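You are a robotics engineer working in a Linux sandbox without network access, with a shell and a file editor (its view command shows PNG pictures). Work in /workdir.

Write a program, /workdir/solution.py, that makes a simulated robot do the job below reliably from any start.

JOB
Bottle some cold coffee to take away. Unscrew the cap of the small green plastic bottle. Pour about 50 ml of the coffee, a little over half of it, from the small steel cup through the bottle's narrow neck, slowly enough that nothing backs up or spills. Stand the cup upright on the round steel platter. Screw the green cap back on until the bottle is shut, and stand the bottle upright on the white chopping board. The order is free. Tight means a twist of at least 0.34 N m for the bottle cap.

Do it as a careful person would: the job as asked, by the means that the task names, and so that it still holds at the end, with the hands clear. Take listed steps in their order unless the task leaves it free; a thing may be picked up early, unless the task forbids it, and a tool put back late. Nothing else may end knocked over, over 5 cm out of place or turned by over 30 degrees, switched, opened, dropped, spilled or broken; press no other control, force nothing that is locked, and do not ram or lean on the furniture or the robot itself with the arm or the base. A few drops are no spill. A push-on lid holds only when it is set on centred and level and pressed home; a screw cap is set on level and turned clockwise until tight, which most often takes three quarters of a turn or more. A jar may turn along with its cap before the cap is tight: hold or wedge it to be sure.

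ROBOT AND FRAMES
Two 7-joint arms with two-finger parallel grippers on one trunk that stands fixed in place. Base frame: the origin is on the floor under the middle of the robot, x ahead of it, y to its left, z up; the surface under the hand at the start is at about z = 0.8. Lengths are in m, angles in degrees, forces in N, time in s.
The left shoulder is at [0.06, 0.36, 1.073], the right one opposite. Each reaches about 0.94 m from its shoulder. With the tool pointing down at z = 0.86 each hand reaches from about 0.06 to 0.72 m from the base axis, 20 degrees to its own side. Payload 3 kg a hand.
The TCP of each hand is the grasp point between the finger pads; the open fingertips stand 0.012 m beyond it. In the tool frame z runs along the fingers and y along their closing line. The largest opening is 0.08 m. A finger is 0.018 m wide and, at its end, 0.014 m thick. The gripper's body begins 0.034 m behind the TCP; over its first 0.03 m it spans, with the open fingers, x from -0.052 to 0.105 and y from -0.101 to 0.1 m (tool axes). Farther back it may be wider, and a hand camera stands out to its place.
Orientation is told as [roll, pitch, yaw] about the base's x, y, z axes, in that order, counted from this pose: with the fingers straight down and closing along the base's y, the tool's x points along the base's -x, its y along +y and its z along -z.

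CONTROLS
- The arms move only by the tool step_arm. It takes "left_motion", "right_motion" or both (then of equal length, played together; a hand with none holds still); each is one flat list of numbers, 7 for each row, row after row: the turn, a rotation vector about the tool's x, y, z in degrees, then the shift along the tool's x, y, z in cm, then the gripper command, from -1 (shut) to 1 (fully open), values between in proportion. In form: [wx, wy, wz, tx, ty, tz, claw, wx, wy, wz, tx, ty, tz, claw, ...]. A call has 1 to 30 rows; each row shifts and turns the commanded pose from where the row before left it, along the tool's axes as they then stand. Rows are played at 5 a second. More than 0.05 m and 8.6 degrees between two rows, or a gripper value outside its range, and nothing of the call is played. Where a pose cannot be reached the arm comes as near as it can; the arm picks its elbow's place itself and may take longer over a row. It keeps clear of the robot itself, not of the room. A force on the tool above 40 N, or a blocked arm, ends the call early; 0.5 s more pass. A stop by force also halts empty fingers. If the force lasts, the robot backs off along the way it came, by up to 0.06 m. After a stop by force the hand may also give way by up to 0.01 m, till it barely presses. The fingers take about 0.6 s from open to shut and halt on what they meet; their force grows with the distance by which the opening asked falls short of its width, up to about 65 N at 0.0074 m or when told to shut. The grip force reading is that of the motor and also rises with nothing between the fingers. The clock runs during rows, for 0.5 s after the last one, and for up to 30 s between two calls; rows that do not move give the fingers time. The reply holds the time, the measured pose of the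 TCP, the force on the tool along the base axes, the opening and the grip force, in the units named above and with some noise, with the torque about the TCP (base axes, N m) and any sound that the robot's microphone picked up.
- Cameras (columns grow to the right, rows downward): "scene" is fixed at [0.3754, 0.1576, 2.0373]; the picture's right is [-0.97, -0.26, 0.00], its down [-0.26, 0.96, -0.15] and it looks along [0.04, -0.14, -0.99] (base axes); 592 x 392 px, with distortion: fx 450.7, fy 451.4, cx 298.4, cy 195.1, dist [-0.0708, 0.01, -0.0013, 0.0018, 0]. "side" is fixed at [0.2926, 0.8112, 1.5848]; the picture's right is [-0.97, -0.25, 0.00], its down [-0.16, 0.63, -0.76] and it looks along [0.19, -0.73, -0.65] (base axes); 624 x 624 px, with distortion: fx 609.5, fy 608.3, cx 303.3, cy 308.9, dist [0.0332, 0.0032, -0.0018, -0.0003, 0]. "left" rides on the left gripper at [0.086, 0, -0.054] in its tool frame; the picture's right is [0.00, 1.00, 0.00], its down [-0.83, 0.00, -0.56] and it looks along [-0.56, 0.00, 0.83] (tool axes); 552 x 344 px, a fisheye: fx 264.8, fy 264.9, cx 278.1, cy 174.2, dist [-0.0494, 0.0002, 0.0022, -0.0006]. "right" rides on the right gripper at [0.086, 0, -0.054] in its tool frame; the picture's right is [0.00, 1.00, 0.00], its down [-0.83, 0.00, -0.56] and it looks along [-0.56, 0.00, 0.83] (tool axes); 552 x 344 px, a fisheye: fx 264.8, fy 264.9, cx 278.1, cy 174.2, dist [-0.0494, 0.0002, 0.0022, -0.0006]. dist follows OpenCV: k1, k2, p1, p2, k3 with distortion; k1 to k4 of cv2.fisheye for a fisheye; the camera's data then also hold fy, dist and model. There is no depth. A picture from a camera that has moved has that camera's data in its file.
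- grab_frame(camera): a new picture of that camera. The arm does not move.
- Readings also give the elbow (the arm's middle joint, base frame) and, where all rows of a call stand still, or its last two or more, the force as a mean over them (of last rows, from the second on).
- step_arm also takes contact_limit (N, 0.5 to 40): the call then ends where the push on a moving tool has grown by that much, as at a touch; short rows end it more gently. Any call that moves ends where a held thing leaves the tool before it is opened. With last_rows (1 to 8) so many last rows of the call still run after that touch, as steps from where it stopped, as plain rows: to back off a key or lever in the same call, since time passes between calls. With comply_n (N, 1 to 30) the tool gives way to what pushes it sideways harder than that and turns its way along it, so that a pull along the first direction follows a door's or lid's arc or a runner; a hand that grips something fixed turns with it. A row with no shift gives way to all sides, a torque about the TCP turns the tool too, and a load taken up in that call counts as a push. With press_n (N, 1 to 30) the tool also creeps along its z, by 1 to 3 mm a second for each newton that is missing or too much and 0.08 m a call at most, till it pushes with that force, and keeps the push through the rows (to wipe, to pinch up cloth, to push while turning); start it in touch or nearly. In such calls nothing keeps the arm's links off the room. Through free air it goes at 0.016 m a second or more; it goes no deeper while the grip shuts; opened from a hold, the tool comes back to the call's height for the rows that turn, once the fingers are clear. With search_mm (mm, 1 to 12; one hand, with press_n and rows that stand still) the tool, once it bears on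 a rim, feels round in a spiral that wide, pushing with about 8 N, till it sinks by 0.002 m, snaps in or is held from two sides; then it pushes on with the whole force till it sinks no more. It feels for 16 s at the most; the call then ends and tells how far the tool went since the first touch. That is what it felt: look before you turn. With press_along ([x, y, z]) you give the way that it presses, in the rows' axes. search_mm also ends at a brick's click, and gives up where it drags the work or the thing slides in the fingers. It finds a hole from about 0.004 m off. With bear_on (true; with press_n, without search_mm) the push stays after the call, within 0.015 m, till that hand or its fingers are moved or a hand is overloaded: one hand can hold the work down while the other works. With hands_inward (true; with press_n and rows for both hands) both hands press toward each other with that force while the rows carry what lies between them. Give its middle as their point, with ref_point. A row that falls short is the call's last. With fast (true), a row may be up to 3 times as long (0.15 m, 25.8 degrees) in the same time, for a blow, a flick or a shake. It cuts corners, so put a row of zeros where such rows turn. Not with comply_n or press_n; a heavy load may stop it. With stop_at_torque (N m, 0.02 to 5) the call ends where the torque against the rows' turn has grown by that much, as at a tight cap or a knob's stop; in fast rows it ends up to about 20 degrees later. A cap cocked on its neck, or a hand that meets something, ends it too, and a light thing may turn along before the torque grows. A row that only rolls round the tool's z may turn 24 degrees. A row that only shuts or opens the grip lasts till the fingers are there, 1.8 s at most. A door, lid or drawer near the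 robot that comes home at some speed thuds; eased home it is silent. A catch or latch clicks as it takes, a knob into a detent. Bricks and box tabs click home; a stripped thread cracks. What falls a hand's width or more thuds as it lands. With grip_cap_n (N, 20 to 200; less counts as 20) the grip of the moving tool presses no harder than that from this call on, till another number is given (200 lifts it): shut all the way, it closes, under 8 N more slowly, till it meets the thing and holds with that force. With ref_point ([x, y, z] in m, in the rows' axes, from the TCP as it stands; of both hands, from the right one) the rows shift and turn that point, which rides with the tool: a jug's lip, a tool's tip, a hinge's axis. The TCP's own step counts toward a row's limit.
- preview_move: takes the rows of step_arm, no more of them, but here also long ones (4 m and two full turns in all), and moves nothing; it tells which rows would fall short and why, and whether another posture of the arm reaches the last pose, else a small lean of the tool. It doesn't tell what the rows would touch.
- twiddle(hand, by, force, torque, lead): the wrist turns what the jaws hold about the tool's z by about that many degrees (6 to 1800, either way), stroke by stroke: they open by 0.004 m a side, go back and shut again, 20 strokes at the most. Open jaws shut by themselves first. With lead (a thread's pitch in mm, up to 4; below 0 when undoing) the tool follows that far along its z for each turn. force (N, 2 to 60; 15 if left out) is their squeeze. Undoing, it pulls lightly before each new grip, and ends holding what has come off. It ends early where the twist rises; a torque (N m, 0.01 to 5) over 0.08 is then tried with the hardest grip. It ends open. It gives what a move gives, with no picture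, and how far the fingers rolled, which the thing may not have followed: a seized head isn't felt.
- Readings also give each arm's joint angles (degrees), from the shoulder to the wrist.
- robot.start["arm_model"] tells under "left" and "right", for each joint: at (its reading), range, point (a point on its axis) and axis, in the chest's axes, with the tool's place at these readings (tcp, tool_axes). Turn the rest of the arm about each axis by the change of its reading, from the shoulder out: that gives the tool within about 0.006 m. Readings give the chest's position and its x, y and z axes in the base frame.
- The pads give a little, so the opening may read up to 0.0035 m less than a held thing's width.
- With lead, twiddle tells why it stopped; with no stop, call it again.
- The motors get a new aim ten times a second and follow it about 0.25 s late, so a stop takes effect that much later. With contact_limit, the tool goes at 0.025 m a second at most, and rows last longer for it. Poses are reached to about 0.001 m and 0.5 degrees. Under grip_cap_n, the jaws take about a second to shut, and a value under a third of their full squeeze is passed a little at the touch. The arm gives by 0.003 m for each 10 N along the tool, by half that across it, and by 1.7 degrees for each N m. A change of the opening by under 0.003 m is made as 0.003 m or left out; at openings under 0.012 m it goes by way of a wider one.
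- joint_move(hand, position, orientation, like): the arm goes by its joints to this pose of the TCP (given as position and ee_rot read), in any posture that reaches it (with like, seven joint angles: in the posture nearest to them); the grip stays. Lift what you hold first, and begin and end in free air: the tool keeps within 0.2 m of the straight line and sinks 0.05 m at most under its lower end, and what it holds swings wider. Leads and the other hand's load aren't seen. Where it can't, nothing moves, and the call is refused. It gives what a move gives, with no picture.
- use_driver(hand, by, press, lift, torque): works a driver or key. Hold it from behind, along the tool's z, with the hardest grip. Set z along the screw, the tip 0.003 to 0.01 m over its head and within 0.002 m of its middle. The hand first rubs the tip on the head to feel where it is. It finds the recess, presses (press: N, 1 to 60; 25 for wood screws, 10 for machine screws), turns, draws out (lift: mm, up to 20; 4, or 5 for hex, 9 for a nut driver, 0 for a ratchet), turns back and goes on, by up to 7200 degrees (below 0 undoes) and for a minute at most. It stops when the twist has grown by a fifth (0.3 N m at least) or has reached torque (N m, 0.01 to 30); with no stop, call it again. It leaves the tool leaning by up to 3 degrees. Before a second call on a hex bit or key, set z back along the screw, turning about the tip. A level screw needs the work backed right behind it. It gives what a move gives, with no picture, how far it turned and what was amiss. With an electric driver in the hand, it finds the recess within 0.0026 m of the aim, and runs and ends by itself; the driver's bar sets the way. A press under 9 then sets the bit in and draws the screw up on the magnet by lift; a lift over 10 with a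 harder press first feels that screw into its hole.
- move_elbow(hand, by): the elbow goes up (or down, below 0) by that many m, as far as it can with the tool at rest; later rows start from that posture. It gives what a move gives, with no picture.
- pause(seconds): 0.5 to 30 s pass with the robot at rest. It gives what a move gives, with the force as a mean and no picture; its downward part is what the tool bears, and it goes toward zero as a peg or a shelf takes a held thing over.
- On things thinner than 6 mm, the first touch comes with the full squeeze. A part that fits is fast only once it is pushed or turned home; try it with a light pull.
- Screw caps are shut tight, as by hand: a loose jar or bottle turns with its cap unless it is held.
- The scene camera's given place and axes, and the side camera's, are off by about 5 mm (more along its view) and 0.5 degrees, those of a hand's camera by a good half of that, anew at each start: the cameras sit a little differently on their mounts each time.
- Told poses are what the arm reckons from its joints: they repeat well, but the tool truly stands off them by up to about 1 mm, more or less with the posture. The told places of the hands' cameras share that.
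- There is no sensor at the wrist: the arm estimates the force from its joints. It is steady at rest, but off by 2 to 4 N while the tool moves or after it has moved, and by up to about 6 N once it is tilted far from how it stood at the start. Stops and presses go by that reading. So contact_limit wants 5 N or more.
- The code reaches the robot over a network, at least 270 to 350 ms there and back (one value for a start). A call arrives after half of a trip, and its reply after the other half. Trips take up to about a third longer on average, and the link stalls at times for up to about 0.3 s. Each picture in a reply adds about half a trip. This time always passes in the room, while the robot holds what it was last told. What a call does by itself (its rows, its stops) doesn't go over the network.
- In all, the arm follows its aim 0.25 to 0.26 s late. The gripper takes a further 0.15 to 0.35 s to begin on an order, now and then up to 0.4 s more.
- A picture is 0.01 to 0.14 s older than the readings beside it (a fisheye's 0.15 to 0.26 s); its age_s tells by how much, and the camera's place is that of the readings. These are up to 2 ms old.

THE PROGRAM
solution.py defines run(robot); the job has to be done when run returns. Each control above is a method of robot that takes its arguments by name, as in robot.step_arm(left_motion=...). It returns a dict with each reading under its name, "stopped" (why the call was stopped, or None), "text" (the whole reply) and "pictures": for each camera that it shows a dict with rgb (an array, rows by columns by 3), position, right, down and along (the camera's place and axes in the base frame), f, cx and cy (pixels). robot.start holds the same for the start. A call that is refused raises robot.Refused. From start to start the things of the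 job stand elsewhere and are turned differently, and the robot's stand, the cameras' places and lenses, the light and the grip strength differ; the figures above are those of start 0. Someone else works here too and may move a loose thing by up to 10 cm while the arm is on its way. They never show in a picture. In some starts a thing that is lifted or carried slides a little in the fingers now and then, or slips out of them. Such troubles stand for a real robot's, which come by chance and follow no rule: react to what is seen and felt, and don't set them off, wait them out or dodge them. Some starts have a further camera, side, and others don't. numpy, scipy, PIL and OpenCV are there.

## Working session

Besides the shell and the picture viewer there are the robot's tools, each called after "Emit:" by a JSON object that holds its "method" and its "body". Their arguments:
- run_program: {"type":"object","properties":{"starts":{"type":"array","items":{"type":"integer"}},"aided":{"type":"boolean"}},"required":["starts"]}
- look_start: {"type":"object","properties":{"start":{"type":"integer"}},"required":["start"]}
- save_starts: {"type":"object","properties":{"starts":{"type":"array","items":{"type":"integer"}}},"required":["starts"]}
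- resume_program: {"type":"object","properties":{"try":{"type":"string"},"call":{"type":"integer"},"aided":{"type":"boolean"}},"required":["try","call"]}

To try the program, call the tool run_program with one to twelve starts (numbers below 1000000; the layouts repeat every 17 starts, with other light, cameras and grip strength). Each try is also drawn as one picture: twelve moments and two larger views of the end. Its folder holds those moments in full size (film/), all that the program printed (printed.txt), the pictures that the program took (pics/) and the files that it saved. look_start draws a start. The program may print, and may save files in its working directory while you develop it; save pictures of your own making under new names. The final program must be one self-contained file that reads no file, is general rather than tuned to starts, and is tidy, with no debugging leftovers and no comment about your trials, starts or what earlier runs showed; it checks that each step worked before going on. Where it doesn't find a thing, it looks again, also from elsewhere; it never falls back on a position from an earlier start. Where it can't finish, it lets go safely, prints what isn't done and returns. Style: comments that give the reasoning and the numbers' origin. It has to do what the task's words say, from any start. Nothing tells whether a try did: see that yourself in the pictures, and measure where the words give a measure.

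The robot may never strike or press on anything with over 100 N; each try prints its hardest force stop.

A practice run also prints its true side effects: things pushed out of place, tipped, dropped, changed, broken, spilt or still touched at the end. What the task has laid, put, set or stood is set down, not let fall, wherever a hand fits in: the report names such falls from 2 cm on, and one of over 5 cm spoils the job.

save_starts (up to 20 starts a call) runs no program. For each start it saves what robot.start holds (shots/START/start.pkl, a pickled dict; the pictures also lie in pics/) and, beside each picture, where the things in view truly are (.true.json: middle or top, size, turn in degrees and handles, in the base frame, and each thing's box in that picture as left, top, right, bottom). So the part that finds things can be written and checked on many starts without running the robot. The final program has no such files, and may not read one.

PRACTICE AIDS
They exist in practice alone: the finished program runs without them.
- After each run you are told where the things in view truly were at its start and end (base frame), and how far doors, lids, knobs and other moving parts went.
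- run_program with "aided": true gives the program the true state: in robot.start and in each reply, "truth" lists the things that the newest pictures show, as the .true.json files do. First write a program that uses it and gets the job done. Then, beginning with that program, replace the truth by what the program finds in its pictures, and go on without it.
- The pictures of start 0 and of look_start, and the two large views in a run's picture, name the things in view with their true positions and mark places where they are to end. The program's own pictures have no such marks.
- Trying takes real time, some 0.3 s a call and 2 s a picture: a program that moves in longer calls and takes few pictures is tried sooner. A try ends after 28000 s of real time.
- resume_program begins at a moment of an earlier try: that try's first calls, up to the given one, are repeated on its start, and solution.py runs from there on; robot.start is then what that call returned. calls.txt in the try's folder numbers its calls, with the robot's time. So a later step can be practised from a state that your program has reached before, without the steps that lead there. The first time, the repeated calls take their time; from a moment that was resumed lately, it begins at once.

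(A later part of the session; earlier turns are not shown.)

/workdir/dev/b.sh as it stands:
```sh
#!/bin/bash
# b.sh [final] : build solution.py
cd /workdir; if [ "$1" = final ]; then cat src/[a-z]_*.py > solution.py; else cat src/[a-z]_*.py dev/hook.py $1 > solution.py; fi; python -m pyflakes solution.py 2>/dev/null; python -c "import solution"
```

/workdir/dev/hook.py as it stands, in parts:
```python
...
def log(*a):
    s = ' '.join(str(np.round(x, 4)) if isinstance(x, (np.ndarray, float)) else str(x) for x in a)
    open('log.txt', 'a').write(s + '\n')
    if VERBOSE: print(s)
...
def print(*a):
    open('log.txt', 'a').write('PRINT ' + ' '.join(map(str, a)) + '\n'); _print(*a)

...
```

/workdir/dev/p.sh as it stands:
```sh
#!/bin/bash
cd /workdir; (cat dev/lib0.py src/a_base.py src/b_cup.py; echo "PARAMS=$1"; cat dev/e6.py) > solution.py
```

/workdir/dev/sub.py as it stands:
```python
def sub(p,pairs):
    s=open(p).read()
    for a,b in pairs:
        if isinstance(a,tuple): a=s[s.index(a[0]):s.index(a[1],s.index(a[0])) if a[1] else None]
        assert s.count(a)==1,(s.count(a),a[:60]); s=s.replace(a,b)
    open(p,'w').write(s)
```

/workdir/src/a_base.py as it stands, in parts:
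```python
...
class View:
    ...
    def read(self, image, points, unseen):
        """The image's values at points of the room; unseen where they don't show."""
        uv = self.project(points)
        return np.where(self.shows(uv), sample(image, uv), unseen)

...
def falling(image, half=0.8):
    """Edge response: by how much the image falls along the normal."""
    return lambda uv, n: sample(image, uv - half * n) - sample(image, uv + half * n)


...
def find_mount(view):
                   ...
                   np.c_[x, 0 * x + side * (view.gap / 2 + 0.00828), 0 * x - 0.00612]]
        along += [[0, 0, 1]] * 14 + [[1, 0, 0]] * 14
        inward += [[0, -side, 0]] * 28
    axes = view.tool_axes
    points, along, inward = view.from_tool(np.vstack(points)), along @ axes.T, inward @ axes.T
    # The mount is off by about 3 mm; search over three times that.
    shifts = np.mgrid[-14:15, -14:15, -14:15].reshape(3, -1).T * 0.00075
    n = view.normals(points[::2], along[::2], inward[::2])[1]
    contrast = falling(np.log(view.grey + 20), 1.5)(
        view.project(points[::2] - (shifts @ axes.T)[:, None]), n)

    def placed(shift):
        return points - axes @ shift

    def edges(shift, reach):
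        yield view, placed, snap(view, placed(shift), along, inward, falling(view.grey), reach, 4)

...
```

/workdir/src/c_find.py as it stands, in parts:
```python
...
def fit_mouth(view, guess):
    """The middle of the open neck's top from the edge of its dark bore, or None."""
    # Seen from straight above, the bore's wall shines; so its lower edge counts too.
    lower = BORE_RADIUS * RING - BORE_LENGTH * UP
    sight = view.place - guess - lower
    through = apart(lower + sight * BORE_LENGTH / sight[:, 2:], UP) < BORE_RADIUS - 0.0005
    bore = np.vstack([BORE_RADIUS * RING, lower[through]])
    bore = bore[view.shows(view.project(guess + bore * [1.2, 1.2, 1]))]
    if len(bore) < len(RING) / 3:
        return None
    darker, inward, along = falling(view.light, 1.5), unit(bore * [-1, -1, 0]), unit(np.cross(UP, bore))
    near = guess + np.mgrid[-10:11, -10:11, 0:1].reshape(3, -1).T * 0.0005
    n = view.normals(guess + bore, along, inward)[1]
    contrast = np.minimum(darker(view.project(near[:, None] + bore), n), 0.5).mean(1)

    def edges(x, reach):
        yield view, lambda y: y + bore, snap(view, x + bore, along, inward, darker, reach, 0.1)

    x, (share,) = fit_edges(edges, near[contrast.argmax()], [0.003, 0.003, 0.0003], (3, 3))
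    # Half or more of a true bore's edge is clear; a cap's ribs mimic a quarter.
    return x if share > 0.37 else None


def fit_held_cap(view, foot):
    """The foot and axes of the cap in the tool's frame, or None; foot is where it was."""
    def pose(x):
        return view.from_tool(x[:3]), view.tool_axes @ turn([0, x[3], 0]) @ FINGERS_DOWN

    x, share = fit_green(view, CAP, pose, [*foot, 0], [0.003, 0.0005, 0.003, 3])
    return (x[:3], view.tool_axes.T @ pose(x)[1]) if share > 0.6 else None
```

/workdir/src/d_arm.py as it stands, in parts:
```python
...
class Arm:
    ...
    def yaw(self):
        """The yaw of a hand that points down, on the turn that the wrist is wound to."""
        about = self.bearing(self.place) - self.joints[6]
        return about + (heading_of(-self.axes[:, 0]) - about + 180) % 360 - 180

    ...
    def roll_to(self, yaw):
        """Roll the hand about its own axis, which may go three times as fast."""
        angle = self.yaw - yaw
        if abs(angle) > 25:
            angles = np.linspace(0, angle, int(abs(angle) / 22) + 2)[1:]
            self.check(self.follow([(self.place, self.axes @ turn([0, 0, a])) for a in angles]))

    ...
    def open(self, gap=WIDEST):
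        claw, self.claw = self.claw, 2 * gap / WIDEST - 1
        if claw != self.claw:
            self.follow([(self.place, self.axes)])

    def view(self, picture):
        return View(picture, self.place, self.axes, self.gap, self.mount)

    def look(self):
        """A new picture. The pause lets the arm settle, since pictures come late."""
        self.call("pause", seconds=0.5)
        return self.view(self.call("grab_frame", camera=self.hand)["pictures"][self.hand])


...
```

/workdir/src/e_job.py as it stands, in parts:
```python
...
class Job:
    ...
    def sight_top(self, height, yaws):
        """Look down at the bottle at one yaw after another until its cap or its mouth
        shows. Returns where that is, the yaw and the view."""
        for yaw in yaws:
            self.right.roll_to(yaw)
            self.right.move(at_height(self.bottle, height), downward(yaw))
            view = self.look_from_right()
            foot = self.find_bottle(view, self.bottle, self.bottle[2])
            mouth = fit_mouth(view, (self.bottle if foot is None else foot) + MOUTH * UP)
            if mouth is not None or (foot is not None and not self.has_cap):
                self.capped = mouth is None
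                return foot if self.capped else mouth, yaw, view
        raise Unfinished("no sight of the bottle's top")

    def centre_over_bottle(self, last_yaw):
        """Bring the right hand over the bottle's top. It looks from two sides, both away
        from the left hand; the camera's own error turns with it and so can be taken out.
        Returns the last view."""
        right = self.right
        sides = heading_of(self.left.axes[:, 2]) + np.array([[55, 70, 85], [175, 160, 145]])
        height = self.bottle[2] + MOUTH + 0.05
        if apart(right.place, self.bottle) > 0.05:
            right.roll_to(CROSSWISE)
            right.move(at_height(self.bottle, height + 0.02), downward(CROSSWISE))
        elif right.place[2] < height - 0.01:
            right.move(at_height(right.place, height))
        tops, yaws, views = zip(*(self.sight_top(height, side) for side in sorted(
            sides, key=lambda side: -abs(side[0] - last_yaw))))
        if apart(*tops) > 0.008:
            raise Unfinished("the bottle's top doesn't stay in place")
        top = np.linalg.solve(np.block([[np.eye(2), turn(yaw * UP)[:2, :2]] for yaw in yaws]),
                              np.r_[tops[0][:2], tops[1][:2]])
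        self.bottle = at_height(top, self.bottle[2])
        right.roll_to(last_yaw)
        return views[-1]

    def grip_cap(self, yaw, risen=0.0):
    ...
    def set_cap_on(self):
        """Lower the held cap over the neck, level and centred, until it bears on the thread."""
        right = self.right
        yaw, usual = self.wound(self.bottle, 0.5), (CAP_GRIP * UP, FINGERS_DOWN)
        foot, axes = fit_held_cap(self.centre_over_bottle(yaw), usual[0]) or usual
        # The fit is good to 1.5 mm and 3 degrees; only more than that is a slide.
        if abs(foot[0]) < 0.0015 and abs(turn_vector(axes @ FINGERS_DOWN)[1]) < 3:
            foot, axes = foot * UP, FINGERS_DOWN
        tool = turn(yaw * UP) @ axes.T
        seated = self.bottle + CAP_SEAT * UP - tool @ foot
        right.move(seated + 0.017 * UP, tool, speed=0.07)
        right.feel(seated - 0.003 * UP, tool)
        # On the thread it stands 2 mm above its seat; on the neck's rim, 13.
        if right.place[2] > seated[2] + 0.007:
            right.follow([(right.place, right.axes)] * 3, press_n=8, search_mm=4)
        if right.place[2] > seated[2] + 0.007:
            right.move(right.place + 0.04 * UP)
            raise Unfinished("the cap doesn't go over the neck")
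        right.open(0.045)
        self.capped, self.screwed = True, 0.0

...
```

View /tmp/m.png

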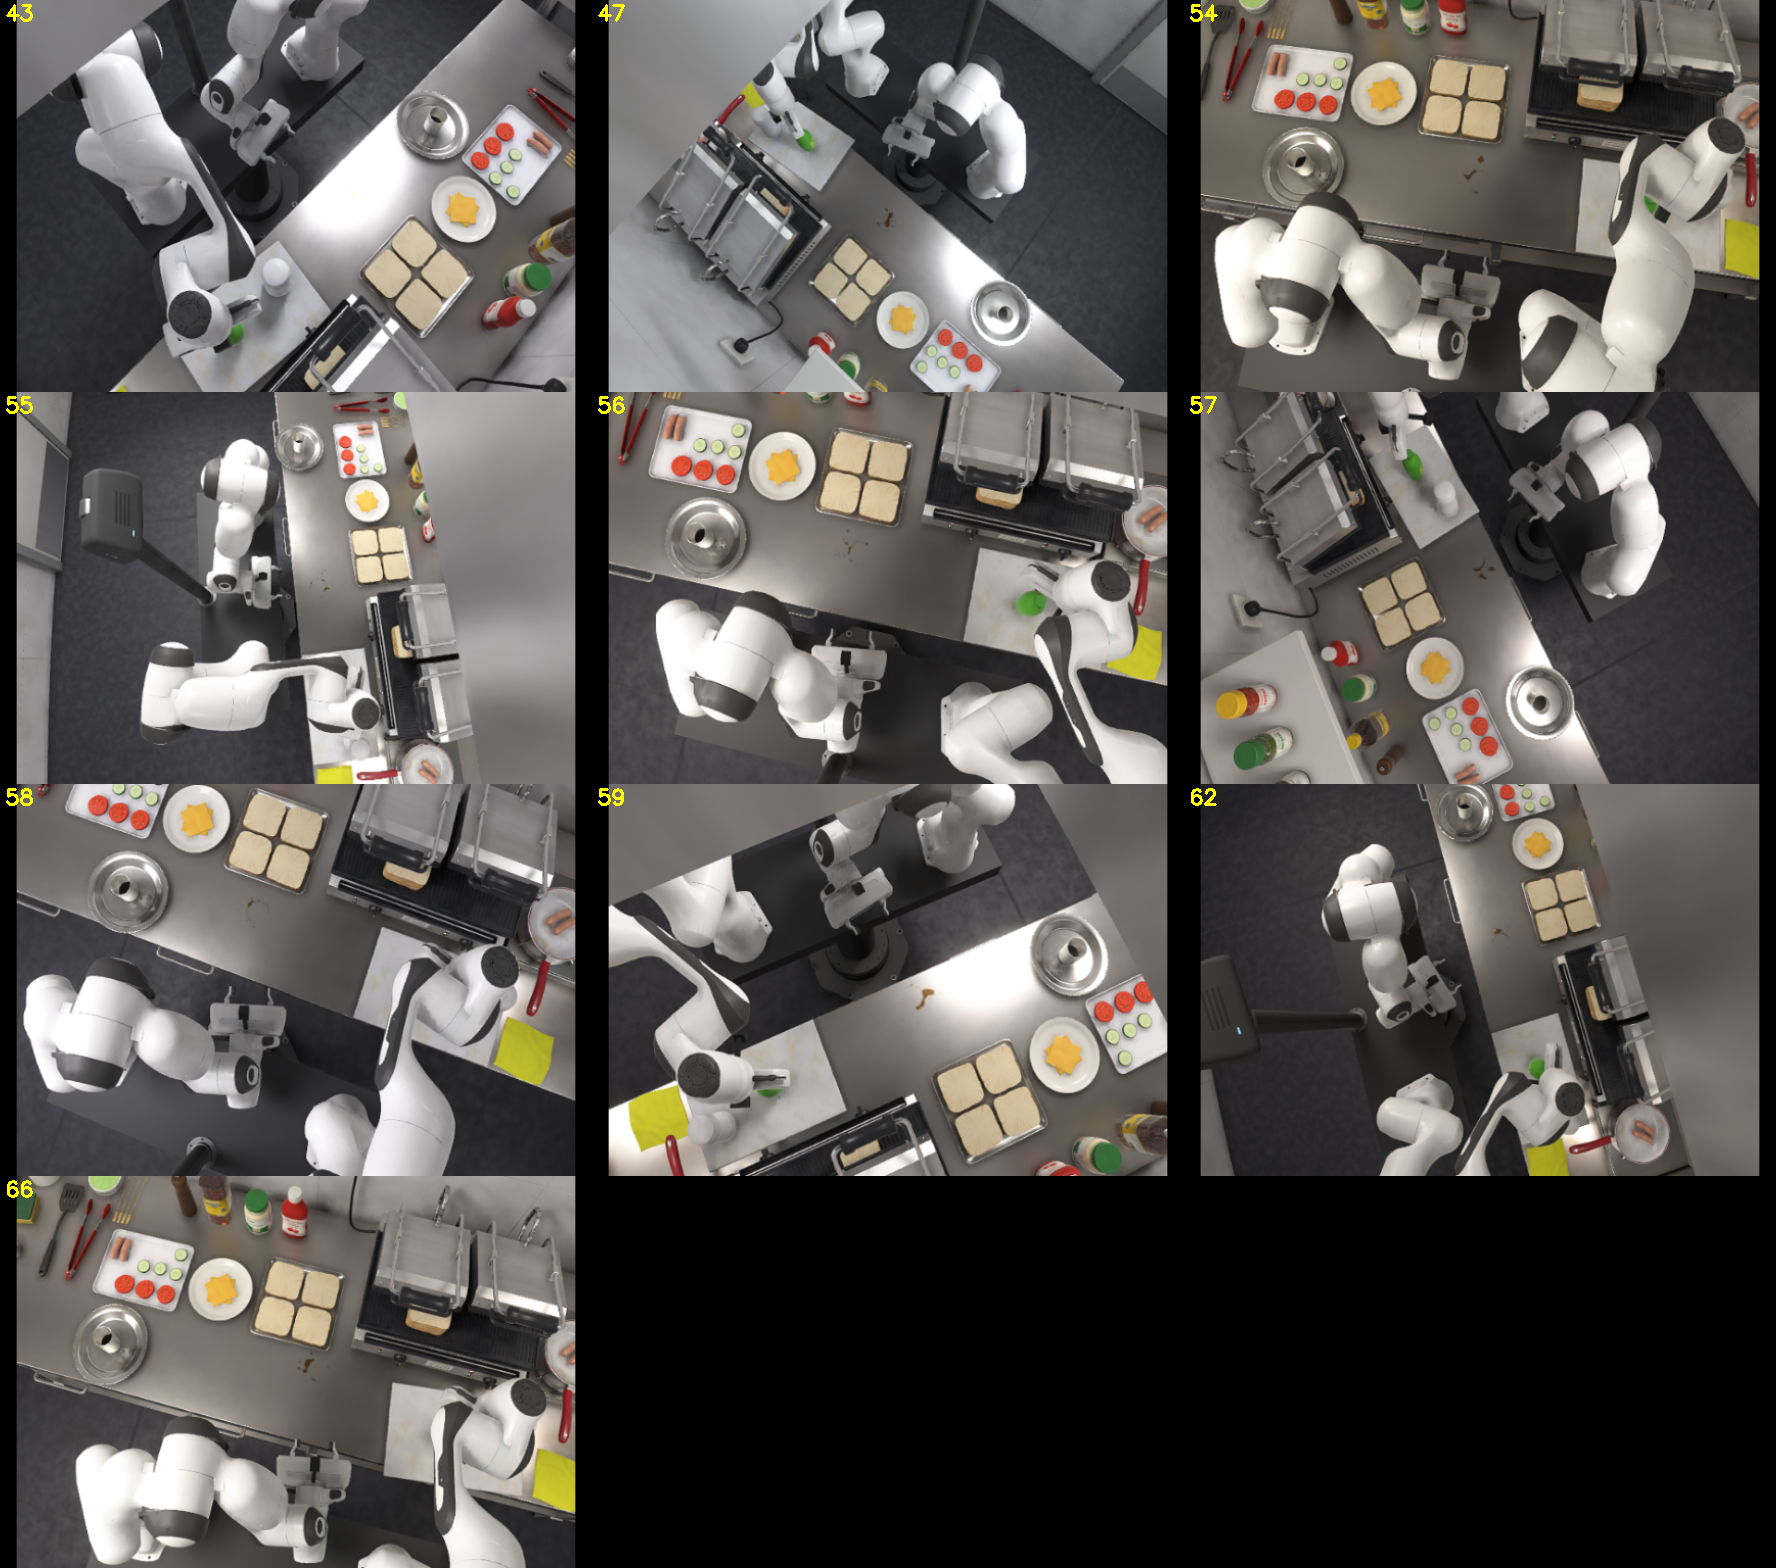

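```bash
cd /workdir && ls runs | tr '\n' ' ' && python - <<'E'
import glob,cv2,numpy as np
ims=[]
for r in sorted(glob.glob('runs/032_*'))+sorted(glob.glob('runs/03[01]_*')):
    if 'Done' not in open(r+'/printed.txt').read(): continue
    f=sorted(glob.glob(r+'/film/*.png'))
    im=cv2.imread(f[-1])
    im=cv2.resize(im,(592,392)); cv2.putText(im,r[-11:],(5,20),0,.7,(0,255,255),2); ims.append(im)
ims=ims[:9]
while len(ims)%3: ims.append(0*ims[0])
cv2.imwrite('/tmp/m.png',np.vstack([np.hstack(ims[i:i+3]) for i in range(0,len(ims),3)]))
E
ls dev
```

```text
002_start0 003_start0 004_start0 005_start0 006_start0 007_start0 008_start0 009_start0 010_start0 011_start0 012_start0 013_start0 014_start0 015_start0 016_start0 017_start0 018_start0 019_start0 020_start1 020_start13 020_start2 020_start3 020_start4 020_start5 020_start6 020_start9 021_start0 022_start13 022_start9 023_start13 024_start13 025_start13 025_start9 026_start13 026_start6 027_start13 027_start6 028_start13 028_start6 029_start21 029_start27 030_start35 030_start36 030_start37 030_start39 030_start41 030_start42 031_start36 031_start42 032_start43 032_start44 032_start45 032_start46 032_start47 032_start48 032_start49 032_start50 032_start51 032_start53 036_start43 036_start47 036_start54 036_start55 036_start56 036_start57 036_start58 036_start59 036_start62 036_start66 b.sh
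c1.py
c2.py
c3.py
e1.py
e2.py
e3.py
e4.py
e5.py
e6.py
f1.py
f2.py
fing.py
g1.py
g2.py
g3.py
geo.py
h1.py
he.py
hook.py
k1.py
k2.py
kin.py
l.sh
lib0.py
m1.py
mont.py
p.sh
pv.py
pv2.py
s1.py
s2.py
sub.py
t.py
u1.py
v0.py
```

View /tmp/m.png

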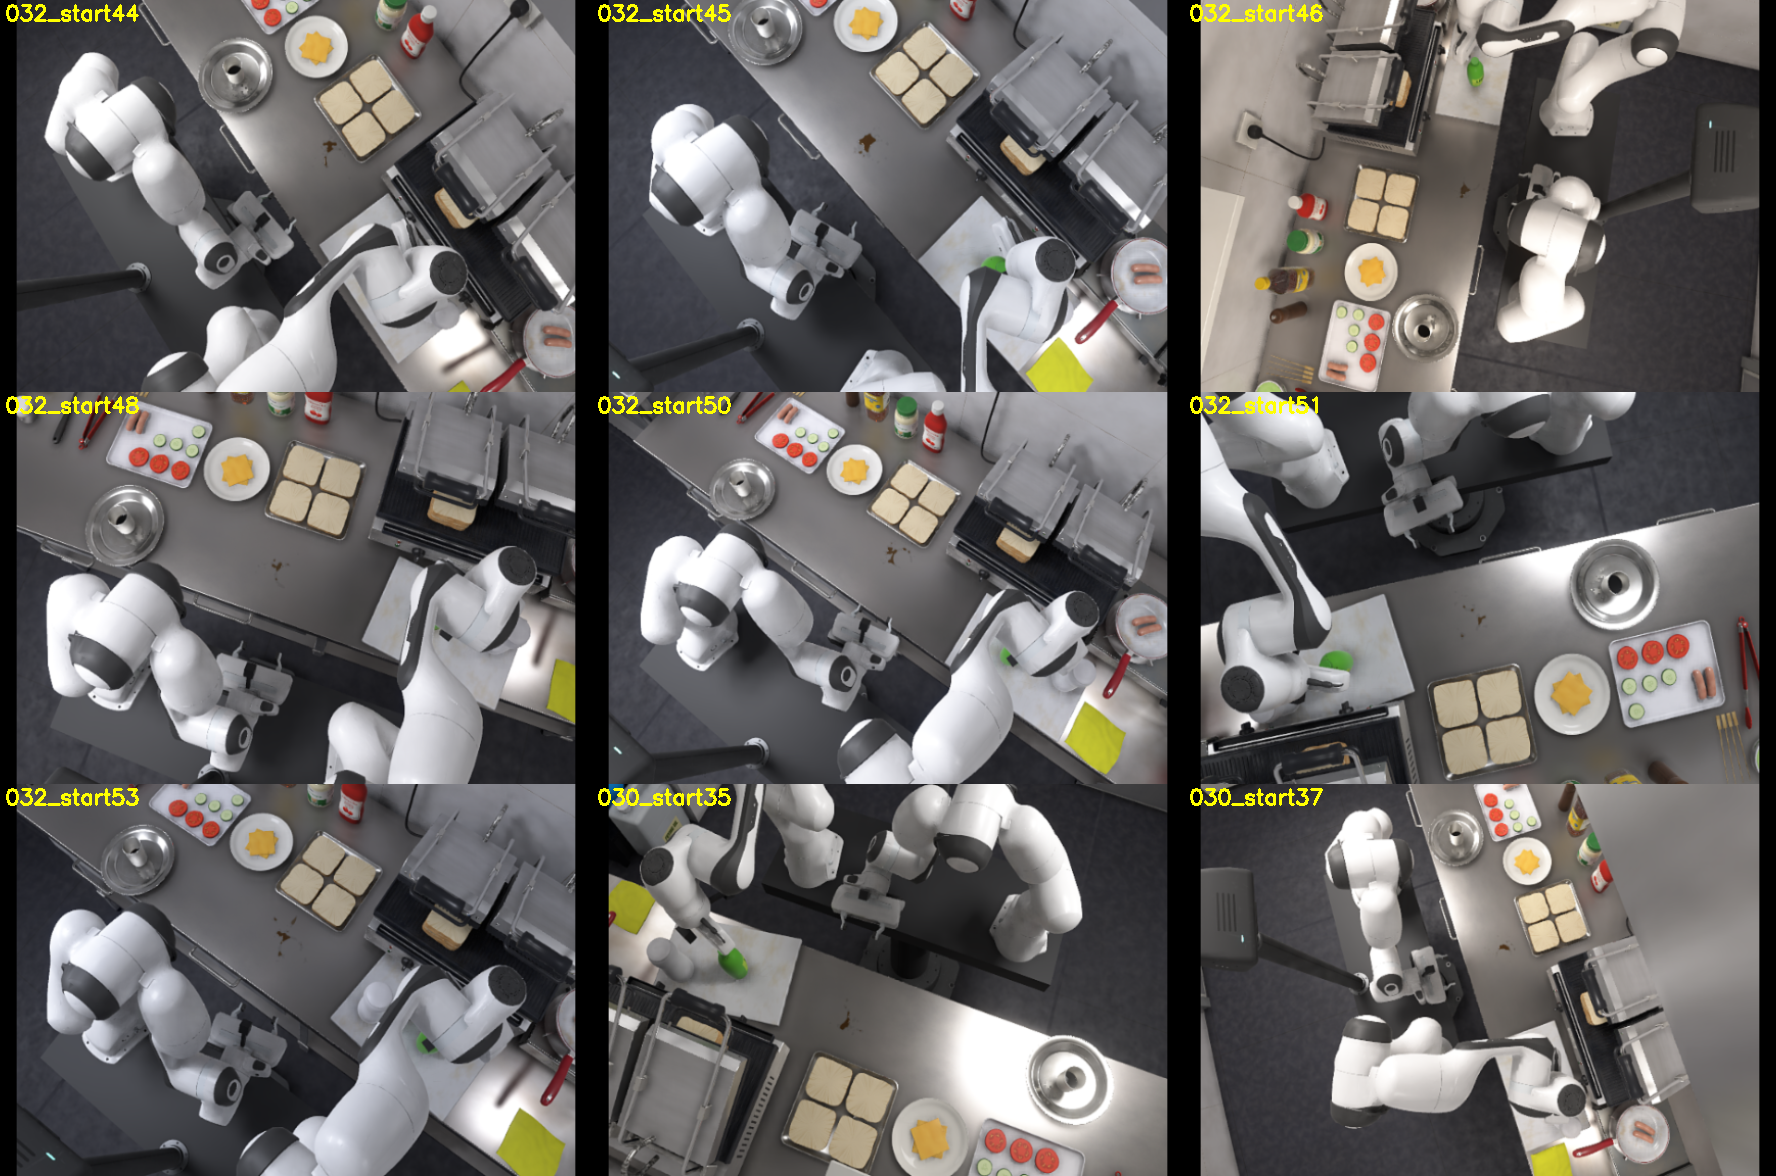

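```bash
cd /workdir && for r in runs/036_*; do echo "== $r"; grep -E "None|fit_held_cap" $r/log.txt | grep -v "fit_mouth None" | cut -c1-130; grep "Cup(" $r/log.txt | sed 's/.*tilt \([0-9.]*\) \([0-9.]*\)ml) true tilt \(.*\)/\1|\3:\2/' | tr '\n' ' '; echo; done; cat dev/h1.py
```

```text
== runs/036_start43
      find_cup None true [0.564, 0.173, 0.838] -123.0 0
      find_platter [0.508 0.416 0.804] true [0.51, 0.42, 0.804] 180.0 None
      find_cup None true [0.564, 0.173, 0.838] -123.0 0
      find_cup None true [0.564, 0.173, 0.838] -123.0 0
      find_cup None true [0.564, 0.173, 0.838] -123.0 0
      find_platter [0.508 0.424 0.804] true [0.51, 0.42, 0.804] 180.0 None
      find_platter [0.512 0.42  0.804] true [0.51, 0.42, 0.804] 180.0 None
      find_cup None true [0.512, 0.419, 0.842] -95.0 0
      find_cup None true [0.512, 0.419, 0.842] -95.0 0
      find_cup None true [0.512, 0.419, 0.842] -95.0 0
      fit_held_cap None true [0.46, 0.045, 0.988] 33.0 0
0.9|0:87.2 0.6|1:87.5 22.7|22:84.8 35.6|36:84.6 42.6|43:83.8 0.3|1:37.3 0.4|0:37.7 0.1|1:38.2 0.4|0:38.6 0.4|0:38.6 
== runs/036_start47
      find_cup None true [0.509, 0.328, 0.838] 96.0 0
      find_platter [0.436 0.7   0.804] true [0.44, 0.701, 0.804] -85.0 None
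      find_cup None true [0.509, 0.328, 0.838] 96.0 0
      find_cup None true [0.509, 0.328, 0.838] 96.0 0
      find_platter [0.436 0.704 0.804] true [0.44, 0.701, 0.804] -85.0 None
      find_platter [0.444 0.7   0.804] true [0.44, 0.701, 0.804] -85.0 None
      find_cup None true [0.444, 0.7, 0.842] 142.0 0
      find_cup None true [0.444, 0.7, 0.842] 142.0 0
      find_cup None true [0.444, 0.7, 0.842] 142.0 0
      fit_held_cap None true [0.46, 0.111, 0.987] -12.0 1
0.4|0:87.4 2.2|1:88.2 21.5|22:86.4 36.2|37:85.3 41.9|42:84.2 0.4|1:37.7 0.4|1:38.9 0.5|1:38.9 0.9|1:39.2 0.2|0:39.5 
== runs/036_start54
      find_cup None true [0.419, 0.153, 0.838] -167.0 0
      find_platter [0.396 0.412 0.804] true [0.4, 0.416, 0.804] -97.0 None
      find_cup None true [0.419, 0.153, 0.838] -167.0 0
      find_cup None true [0.419, 0.153, 0.838] -167.0 0
      find_platter [0.4   0.416 0.804] true [0.4, 0.416, 0.804] -97.0 None
      find_platter [0.404 0.412 0.804] true [0.4, 0.416, 0.804] -97.0 None
      find_cup None true [0.404, 0.412, 0.842] -137.0 0
      find_cup None true [0.404, 0.412, 0.842] -137.0 0
      find_cup None true [0.404, 0.412, 0.842] -137.0 0
      fit_held_cap None true [0.435, -0.1, 0.99] 46.0 1
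0.5|0:87.7 0.2|1:87.5 22.7|23:86.4 35.9|37:85.1 42.0|43:85.1 0.2|1:35.6 0.5|1:37.0 0.3|1:37.3 0.3|1:37.4 0.4|1:37.5 
== runs/036_start55
      find_cup None true [0.347, 0.272, 0.838] 12.0 0
      find_platter [0.324 0.62  0.804] true [0.32, 0.624, 0.804] -87.0 None
      find_cup None true [0.347, 0.272, 0.838] 12.0 0
      find_cup None true [0.347, 0.272, 0.838] 12.0 0
      find_platter [0.32  0.624 0.804] true [0.32, 0.624, 0.804] -87.0 None
      find_platter [0.32  0.624 0.804] true [0.32, 0.624, 0.804] -87.0 None
      find_cup None true [0.321, 0.625, 0.842] 88.0 0
      find_cup None true [0.321, 0.625, 0.842] 88.0 0
      find_cup None true [0.321, 0.625, 0.842] 88.0 0
      fit_held_cap None true [0.332, -0.022, 0.99] -173.0 0
0.7|0:87.2 0.4|0:87.4 23.3|23:85.3 36.1|36:84.4 42.4|43:83.7 0.5|0:37.7 0.0|1:38.1 0.6|0:38.3 0.6|0:38.4 0.3|0:39.1 
== runs/036_start56
      find_cup None true [0.441, 0.238, 0.838] -38.0 0
      find_platter [0.356 0.496 0.804] true [0.356, 0.5, 0.804] -89.0 None
      find_cup None true [0.441, 0.238, 0.838] -38.0 0
      find_cup None true [0.441, 0.238, 0.838] -38.0 0
      find_cup None true [0.441, 0.238, 0.838] -38.0 0
      find_platter [0.356 0.504 0.804] true [0.356, 0.5, 0.804] -89.0 None
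      find_platter [0.356 0.504 0.804] true [0.356, 0.5, 0.804] -89.0 None
      find_cup None true [0.355, 0.504, 0.842] 1.0 0
      find_cup None true [0.355, 0.504, 0.842] 1.0 0
      find_cup None true [0.355, 0.504, 0.842] 1.0 0
      fit_held_cap None true [0.407, 0.049, 0.988] -177.0 0
0.1|0:86.3 0.5|0:87.0 23.6|23:85.2 35.8|36:84.2 42.6|43:84.0 0.1|0:36.1 0.2|0:36.3 1.2|1:36.6 0.3|0:36.8 0.1|0:36.8 
== runs/036_start57
      find_cup None true [0.541, 0.286, 0.838] -56.0 0
      find_platter [0.476 0.628 0.804] true [0.476, 0.634, 0.804] -77.0 None
      find_cup None true [0.541, 0.286, 0.838] -56.0 0
      find_cup None true [0.541, 0.286, 0.838] -56.0 0
      find_cup None true [0.541, 0.286, 0.838] -56.0 0
      find_platter [0.472 0.636 0.804] true [0.476, 0.634, 0.804] -77.0 None
      find_platter [0.48  0.632 0.804] true [0.476, 0.634, 0.804] -77.0 None
      find_cup None true [0.481, 0.632, 0.842] -11.0 0
      find_cup None true [0.481, 0.632, 0.842] -11.0 0
      find_cup None true [0.481, 0.632, 0.842] -11.0 0
      fit_held_cap None true [0.459, 0.113, 0.989] 42.0 0
0.6|0:87.5 1.6|0:88.0 21.5|22:85.1 36.4|37:84.3 41.9|42:84.4 0.5|1:38.0 2.7|3:39.0 2.2|2:39.1 1.3|1:39.1 1.1|1:39.7 
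== runs/036_start58
      find_cup None true [0.473, 0.251, 0.838] 43.0 0
      find_platter [0.436 0.444 0.804] true [0.438, 0.442, 0.804] 94.0 None
      find_cup None true [0.473, 0.251, 0.838] 43.0 0
      find_cup None true [0.473, 0.251, 0.838] 43.0 0
      find_cup None true [0.473, 0.251, 0.838] 43.0 0
      find_platter [0.44  0.444 0.804] true [0.438, 0.442, 0.804] 94.0 None
      find_platter [0.44  0.44  0.804] true [0.438, 0.442, 0.804] 94.0 None
      find_cup None true [0.441, 0.44, 0.842] 74.0 0
      find_cup None true [0.441, 0.44, 0.842] 74.0 0
      find_cup None true [0.441, 0.44, 0.842] 74.0 0
      fit_held_cap None true [0.511, 0.063, 0.989] 174.0 1
0.2|0:87.3 0.4|0:87.5 23.1|23:85.5 35.9|36:84.5 42.4|43:84.2 0.3|0:37.5 0.6|1:38.7 1.0|1:38.5 0.2|0:38.7 0.1|0:39.0 
== runs/036_start59
      find_cup None true [0.481, 0.284, 0.838] 87.0 0
      find_platter [0.508 0.52  0.804] true [0.51, 0.52, 0.804] 180.0 None
      find_cup None true [0.481, 0.284, 0.838] 87.0 0
      find_cup None true [0.481, 0.284, 0.838] 87.0 0
      find_cup None true [0.481, 0.284, 0.838] 87.0 0
      find_platter [0.508 0.524 0.804] true [0.51, 0.52, 0.804] 180.0 None
      find_platter [0.512 0.52  0.804] true [0.51, 0.52, 0.804] 180.0 None
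      find_cup None true [0.512, 0.519, 0.842] 117.0 0
      find_cup None true [0.512, 0.519, 0.842] 117.0 0
      find_cup None true [0.512, 0.519, 0.842] 117.0 0
      fit_held_cap None true [0.434, 0.049, 0.989] 126.0 0
0.4|0:87.3 1.2|1:88.1 21.8|22:85.3 36.2|37:85.1 42.0|43:84.2 0.7|1:37.0 0.5|1:38.1 0.2|1:38.4 0.6|1:38.8 0.6|1:38.8 
== runs/036_start62
      find_cup None true [0.433, 0.362, 0.838] 156.0 0
      find_platter [0.456 0.628 0.804] true [0.458, 0.63, 0.804] -94.0 None
      find_cup None true [0.433, 0.362, 0.838] 156.0 0
      find_cup None true [0.433, 0.362, 0.838] 156.0 0
      find_cup None true [0.433, 0.362, 0.838] 156.0 0
      find_platter [0.456 0.632 0.804] true [0.458, 0.63, 0.804] -94.0 None
      find_platter [0.46  0.628 0.804] true [0.458, 0.63, 0.804] -94.0 None
      find_cup None true [0.461, 0.629, 0.842] -169.0 0
      find_cup None true [0.461, 0.629, 0.842] -169.0 0
      find_cup None true [0.461, 0.629, 0.842] -169.0 0
      fit_held_cap None true [0.46, 0.113, 0.988] 68.0 0
0.4|0:86.3 1.1|1:87.2 23.3|23:85.3 36.1|37:84.6 42.5|43:83.7 4.4|4:34.7 0.5|1:35.6 0.7|1:35.8 0.3|0:36.9 0.5|0:36.4 
== runs/036_start66
      find_cup None true [0.521, 0.251, 0.838] -46.0 0
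      find_platter [0.456 0.604 0.804] true [0.455, 0.604, 0.804] 0.0 None
      find_cup None true [0.521, 0.251, 0.838] -46.0 0
      find_cup None true [0.521, 0.251, 0.838] -46.0 0
      find_platter [0.448 0.608 0.804] true [0.455, 0.604, 0.804] 0.0 None
      find_platter [0.456 0.604 0.804] true [0.455, 0.604, 0.804] 0.0 None
      find_cup None true [0.457, 0.603, 0.842] -1.0 0
      find_cup None true [0.457, 0.603, 0.842] -1.0 0
      find_cup None true [0.457, 0.603, 0.842] -1.0 0
      fit_held_cap None true [0.54, -0.028, 0.99] 76.0 0
0.3|0:87.0 0.3|0:87.3 23.6|23:84.6 35.9|36:84.3 42.4|43:83.6 0.3|0:37.0 1.0|1:39.0 0.2|0:39.0 0.4|0:39.2 0.6|0:39.3 
exec(open('/workdir/dev/t.py').read())
_fg=fit_green; SH=[]
def fit_green(*a,**k):
    r=_fg(*a,**k); SH.append(r); return r
ims=[]
for a in sys.argv[1:]:
  for f in sorted(glob.glob(a)):
    v=load(f)
    if not .02<v.gap<.03: continue
    fit_held_cap(v,CAP_GRIP*UP); x,s=SH[-1]
    T=v.truth.get('bottle cap'); print(f[5:-4],(x*[1e3,1e3,1e3,1]).round(1),round(s,2),'true',((np.array(T['centre'])-v.tool_place)@v.tool_axes*1000+[0,0,8.25]).round(1),T['tilt'])
```

```bash
cd /workdir && python - <<'E'
exec(open('dev/sub.py').read())
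sub('src/e_job.py',[
('''shows. Returns where that is, the yaw and the view."""''','''shows. Returns where that is and the yaw."""'''),
('return foot if self.capped else mouth, yaw, view','return foot if self.capped else mouth, yaw'),
('''and so can be taken out.
        Returns the last view."""''','''and so can be taken out."""'''),
('tops, yaws, views = zip','tops, yaws = zip'),
('''        right.roll_to(last_yaw)
        return views[-1]
''','''        right.roll_to(last_yaw)
'''),
('''        foot, axes = fit_held_cap(self.centre_over_bottle(yaw), usual[0]) or usual
''','''        self.centre_over_bottle(yaw)
        foot, axes = fit_held_cap(right.look(), usual[0]) or usual
'''),
])
sub('src/a_base.py',[('falling(np.log(view.grey + 20), 1.5)','falling(view.light, 1.5)')])
E
for r in runs/036_*; do f=$(ls $r/v*r.pkl | awk -F'/v' '{n=substr($2,1,3)+0; if (n>100) print $0}'); python dev/h1.py $f; done; grep -h "torque grew" runs/036_*/log.txt | sed 's/stopped in row \([0-9]*\).*measured one/ROW \1/' | cut -c1-170; tail -12 runs/036_start54/calls.txt | cut -c1-100;  grep -n "torque" runs/036_start54/calls.txt | cut -c1-200
```

```text
036_start43/v101r [-0.2  0.  13.1 -0.3] 1.0 true [ 0.6  0.3 13.7] 14
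036_start43/v119r [-0.3 -0.  13.  -0.1] 1.0 true [ 0.7  0.5 13.3] 0
036_start43/v123r [-0.7  0.1 13.3 -0.6] 1.0 true [ 0.2 -0.5 13.6] 0
036_start47/v104r [-0.7 -0.  12.2 -0.7] 1.0 true [ 0.3  0.5 12.4] 14
036_start47/v107r [-0.7 -0.  12.3 -0.5] 1.0 true [ 0.3  0.1 12.5] 14
036_start47/v125r [-1.2 -0.1 13.6 -0.3] 1.0 true [ 0.2  0.5 14.1] 0
036_start47/v129r [-1.3 -0.1 13.7  0.7] 1.0 true [-0.6  0.6 13.8] 1
036_start54/v101r [-1.  -0.1 12.   0.1] 1.0 true [ 0.1 -0.3 11.8] 13
036_start54/v119r [-1.4  0.  12.  -0.1] 1.0 true [ 0.7  0.2 11.8] 1
036_start54/v123r [-1.6 -0.1 12.2 -0.6] 1.0 true [-0.1  0.1 12. ] 1
036_start55/v104r [-1.2  0.  11.8  0.2] 1.0 true [-0.3  0.3 12.3] 14
036_start55/v107r [-1.3  0.  11.8  0.2] 1.0 true [-0.6 -0.6 12.3] 14
036_start55/v125r [-1.5 -0.  11.7  0. ] 1.0 true [-0.5  0.4 11.6] 0
036_start55/v129r [-1.8 -0.  11.9 -0.4] 1.0 true [ 0.1 -0.2 11.5] 0
036_start56/v104r [-0.1  0.  13.  -0.1] 1.0 true [ 0.2  1.  12.9] 14
036_start56/v107r [-0.1 -0.1 13.  -0. ] 1.0 true [ 0.1 -0.  12.8] 14
036_start56/v125r [-0.7 -0.2 13.1 -0.6] 1.0 true [ 0.2  0.2 13.4] 0
036_start56/v129r [-1.1 -0.1 13.4 -1.2] 1.0 true [ 0.4 -0.5 13.3] 0
036_start57/v104r [-0.2 -0.  12.   0.6] 1.0 true [-0.3  1.  13. ] 14
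036_start57/v107r [-0.4  0.  12.1 -0.1] 1.0 true [ 0.   0.7 13.4] 14
036_start57/v125r [-1.3  0.  12.8  0.7] 1.0 true [ 0.5  1.5 13.3] 0
036_start57/v129r [-1.6  0.1 12.7  0.3] 0.95 true [-0.4 -0.9 13.2] 0
036_start58/v104r [-0.8  0.  11.6  0.8] 1.0 true [-0.4 -0.2 12.8] 15
036_start58/v107r [-1.1  0.1 11.8  0.4] 1.0 true [ 0.  -0.3 12.7] 15
036_start58/v125r [-0.9 -0.  11.7  0.7] 1.0 true [-0.  -0.3 13. ] 1
036_start58/v129r [-1.5  0.  12.1 -0.1] 1.0 true [-0.6  0.5 12.5] 1
036_start59/v101r [ 0.  -0.  11.7  0.1] 1.0 true [ 0.4  0.1 12. ] 14
036_start59/v119r [-0.2 -0.1 11.8  0.7] 1.0 true [ 1.2  0.1 12. ] 0
036_start59/v123r [-0.9 -0.  12.3  0.2] 1.0 true [ 0.4 -0.1 12.2] 0
036_start62/v104r [ 0.   0.  11.8  0.2] 1.0 true [ 0.9 -0.3 12.3] 15
036_start62/v107r [ 0.1  0.1 11.8  0.9] 1.0 true [ 0.7 -0.5 12.3] 14
036_start62/v125r [ 0.2 -0.  12.   0.2] 1.0 true [ 2.4  0.7 12.8] 0
036_start62/v129r [ 0.2 -0.1 12.1  1.3] 1.0 true [ 1.4 -0.7 12.6] 0
036_start66/v101r [-1.5 -0.  11.1  0.6] 1.0 true [-0.6 -0.1 11.1] 14
036_start66/v119r [-1.9  0.1 11.2  0.3] 1.0 true [-0.2 -0.1 11.6] 0
036_start66/v123r [-1.9 -0.1 11.3  0. ] 1.0 true [-0.6  0.2 10.8] 0
134 step_arm right {'stop_at_torque': 0.48} t 247.8 ROW 20  [0.4622, 0.0457, 0.9429] [-0.2, 0.7, -0.2] [-0.16, 0.28, 0.16] 0.0277 58.3 [-15  28  64 120 -33  52 -53]
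140 step_arm right {'stop_at_torque': 0.48} t 253.0 ROW 21  [0.462, 0.113, 0.9423] [0.4, 1.6, -0.9] [-0.16, 0.0, -0.28] 0.0278 57.7 [ -8  44  67 107 -46  62 -44]
134 step_arm right {'stop_at_torque': 0.48} t 240.9 ROW 23  [0.4371, -0.101, 0.9433] [-0.1, -0.7, -1.7] [0.07, 0.09, -0.06] 0.0279 57.2 [ 16  -4  18 144   2  40 -69]
141 step_arm right {'stop_at_torque': 0.48} t 253.2 ROW 22  [0.3332, -0.02, 0.9429] [1.3, 1.4, -0.1] [-0.25, -0.1, -0.07] 0.0281 61.8 [ 51  -7   0 148   0  39 -68]
140 step_arm right {'stop_at_torque': 0.48} t 257.2 ROW 24  [0.408, 0.0497, 0.9434] [0.3, -0.3, -2.1] [0.03, 0.02, -0.23] 0.0277 61.7 [153 -45 -97 124 -53  62 -29]
140 step_arm right {'stop_at_torque': 0.48} t 265.4 ROW 21  [0.4619, 0.1125, 0.9433] [-1.8, 3.0, 0.3] [-0.1, -0.16, -0.03] 0.0278 56.5 [ -8  43  67 107 -46  62 -43]
140 step_arm right {'stop_at_torque': 0.48} t 251.0 ROW 19  [0.5136, 0.065, 0.9431] [-0.7, 2.5, 0.1] [-0.33, -0.25, 0.13] 0.0279 64.0 [ 16  24  30 110 -15  50 -67]
134 step_arm right {'stop_at_torque': 0.48} t 245.4 ROW 22  [0.4353, 0.0501, 0.9429] [1.6, -1.3, -1.0] [0.15, 0.19, 0.08] 0.028 55.7 [-22  34  74 122 -42  55 -41]
141 step_arm right {'stop_at_torque': 0.48} t 254.1 ROW 19  [0.462, 0.114, 0.943] [-0.8, 3.3, 1.7] [-0.08, -0.07, -0.2] 0.0278 57.7 [ -8  44  68 107 -47  63 -47]
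134 step_arm right {'stop_at_torque': 0.48} t 246.6 ROW 23  [0.5421, -0.0275, 0.9426] [0.3, -1.5, -2.1] [0.08, -0.04, 0.09] 0.0279 60.2 [ 15  16  20 118  -8  47 -61]
135 242.4 s step_arm
136 245.6 s step_arm
137 247.4 s step_arm
138 251.9 s step_arm
139 253.1 s step_arm
140 255.3 s step_arm
141 256.6 s step_arm
142 258.0 s step_arm
143 259.4 s step_arm
144 261.2 s step_arm
145 262.6 s pause
146 262.9 s grab_frame
```

```bash
cd /workdir && python - <<'E'
exec(open('dev/sub.py').read())
sub('src/e_job.py',[
('''# The fit is good to 1.5 mm and 3 degrees; only more than that is a slide.
        if abs(foot[0]) < 0.0015''','''# The fit is good to 2 mm and 2 degrees; only clearly more than that is a slide.
        if abs(foot[0]) < 0.0025'''),
])
E
cat > dev/x_tight.py <<'E'

def run(robot):
    def show(tag, r):
        print(tag, r['right_ee_rot'][2], r['right_joint angles'][6], r['right_wrist_torque'][2], r['left_wrist_torque'][2], r['stopped'] or '', [l for l in r['text'].split('\n') if 'sound' in l or 'heard' in l] or '')
    show('start', robot.pause(seconds=0.5))
    show('open', robot.step_arm(right_motion=[0,0,0,0,0,0,0.0]))
    show('shut', robot.step_arm(right_motion=[0,0,0,0,0,0,-1], grip_cap_n=60))
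    a = 0
    for i in range(24):
        s = WAY * (0.3 if i < 14 else 1.0); a += s
        show(round(a, 1), robot.step_arm(right_motion=[0,0,s,0,0,0,-1] + [0,0,0,0,0,0,-1]*2))
WAY = -1
E
dev/b.sh dev/x_tight.py
```

```text
(no output)
```

Emit:
{"method": "resume_program", "body": {"try": "036_start58", "call": 140, "aided": true}}

```text
start 58: the program ran to its end; ended at 290 s after 27 calls; force stops 0; side effects: lime bottle is still touched; lime bottle/cap is still touched; picture: runs/037_start58/film.png
truly, at the start (base frame, m): lime juice bottle middle [0.532, 0.073, 0.871], turned -180.0 degrees; steel cup middle [0.473, 0.251, 0.838], turned 43.0 degrees; platter top [0.438, 0.442, 0.804], turned 94.0 degrees; white chopping board top [0.463, -0.45, 0.814], turned 180.0 degrees; bottle cap middle [0.532, 0.073, 0.938], turned -180.0 degrees; slice of bread middle [0.717, -0.287, 1.004]; slice of bread middle [0.719, -0.286, 0.991]; slice of bread middle [0.719, -0.287, 0.979]; slice of bread middle [0.719, -0.287, 0.966]; left press dial middle [0.611, -0.25, 0.864], turned to 0.0 degrees (shut 0.0, open 240.0); left press lid middle [0.817, -0.234, 1.051], turned to 17.5 degrees (shut 0.0, open 42.0); drip tray middle [0.628, -0.354, 0.915], turned 180.0 degrees; slice of bread middle [0.661, 0.021, 0.81]
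truly, at the end (base frame, m): lime juice bottle middle [0.513, 0.065, 0.872], turned 177.0 degrees; steel cup middle [0.441, 0.44, 0.842], turned 74.0 degrees; platter top [0.438, 0.442, 0.804], turned 94.0 degrees; white chopping board top [0.463, -0.45, 0.814], turned 180.0 degrees; bottle cap middle [0.513, 0.065, 0.939], turned -65.0 degrees; slice of bread middle [0.661, 0.021, 0.81]; slice of bread middle [0.661, 0.137, 0.81]; bread tray middle [0.72, 0.08, 0.807], turned 180.0 degrees; right counter drawer middle [0.504, 0.247, 0.676], slid to 0.0 (shut 0.0, open 0.38); slice of bread middle [0.776, 0.021, 0.81]; slice of bread middle [0.777, 0.138, 0.81]; slice of cheese middle [0.7, 0.325, 0.811]; slice of cheese middle [0.7, 0.325, 0.808]; side plate middle [0.7, 0.325, 0.81], turned 180.0 degrees; left press dial middle [0.611, -0.25, 0.864], turned to 0.0 degrees (shut 0.0, open 240.0); steel platter middle [0.438, 0.442, 0.811], turned 94.0 degrees
truly, parts that move: left press dial turns from 0 (shut) to 240 (open) degrees: 0 at the start, 0 to 0 on the way, 0 at the end; left press lid turns from 0 (shut) to 42 (open) degrees: 17.5 at the start, 17.5 to 17.5 on the way, 17.5 at the end; right press dial turns from 0 (shut) to 240 (open) degrees: 0 at the start, 0 to 0 on the way, 0 at the end; right press lid turns from 0 (shut) to 42 (open) degrees: 20.5 at the start, 20.5 to 20.5 on the way, 20.5 at the end; right counter drawer slides from 0 (shut) to 380 (open) mm: 0 at the start, 0 to 0 on the way, 0 at the end
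start 119.8 -66.9 0.11 0.32  
open 120.3 -67.3 0.28 0.16  
shut 120.3 -67.3 0.27 0.16  
-0.3 120.3 -67.3 0.27 0.15  
-0.6 120.6 -67.6 0.17 0.39  
-0.9 120.8 -67.8 0.09 0.42  
-1.2 120.9 -67.9 0.05 0.47  
-1.5 120.9 -67.9 0.05 0.47  
-1.8 121.3 -68.3 -0.08 0.68  
-2.1 121.7 -68.7 -0.12 0.68  
-2.4 121.7 -68.7 -0.11 0.66  
-2.7 122.1 -69.1 -0.11 0.67  
-3.0 122.6 -69.5 -0.15 0.66  
-3.3 122.6 -69.5 -0.15 0.66  
-3.6 123.0 -69.9 -0.11 0.66  
-3.9 123.5 -70.4 -0.07 0.64  
-4.2 123.5 -70.4 -0.06 0.63  
-5.2 125.0 -71.8 0.04 0.61  
-6.2 126.1 -72.8 0.04 0.57  
-7.2 126.7 -73.4 0.01 0.57  
-8.2 127.9 -74.6 0.06 0.53  
-9.2 129.2 -75.7 0.04 0.5  
-10.2 130.0 -76.5 0.12 0.48  
-11.2 131.0 -77.5 0.1 0.45  
-12.2 132.2 -78.6 0.01 0.43  
-13.2 133.1 -79.5 -0.06 0.39  
-14.2 134.1 -80.4 -0.05 0.39
```

```bash
cd /workdir && sed -i 's/WAY = -1/WAY = 1/; s/0.3 if i < 14 else 1.0/0.5 if i < 6 else 3.0/' dev/x_tight.py && dev/b.sh dev/x_tight.py
```

```text
(no output)
```

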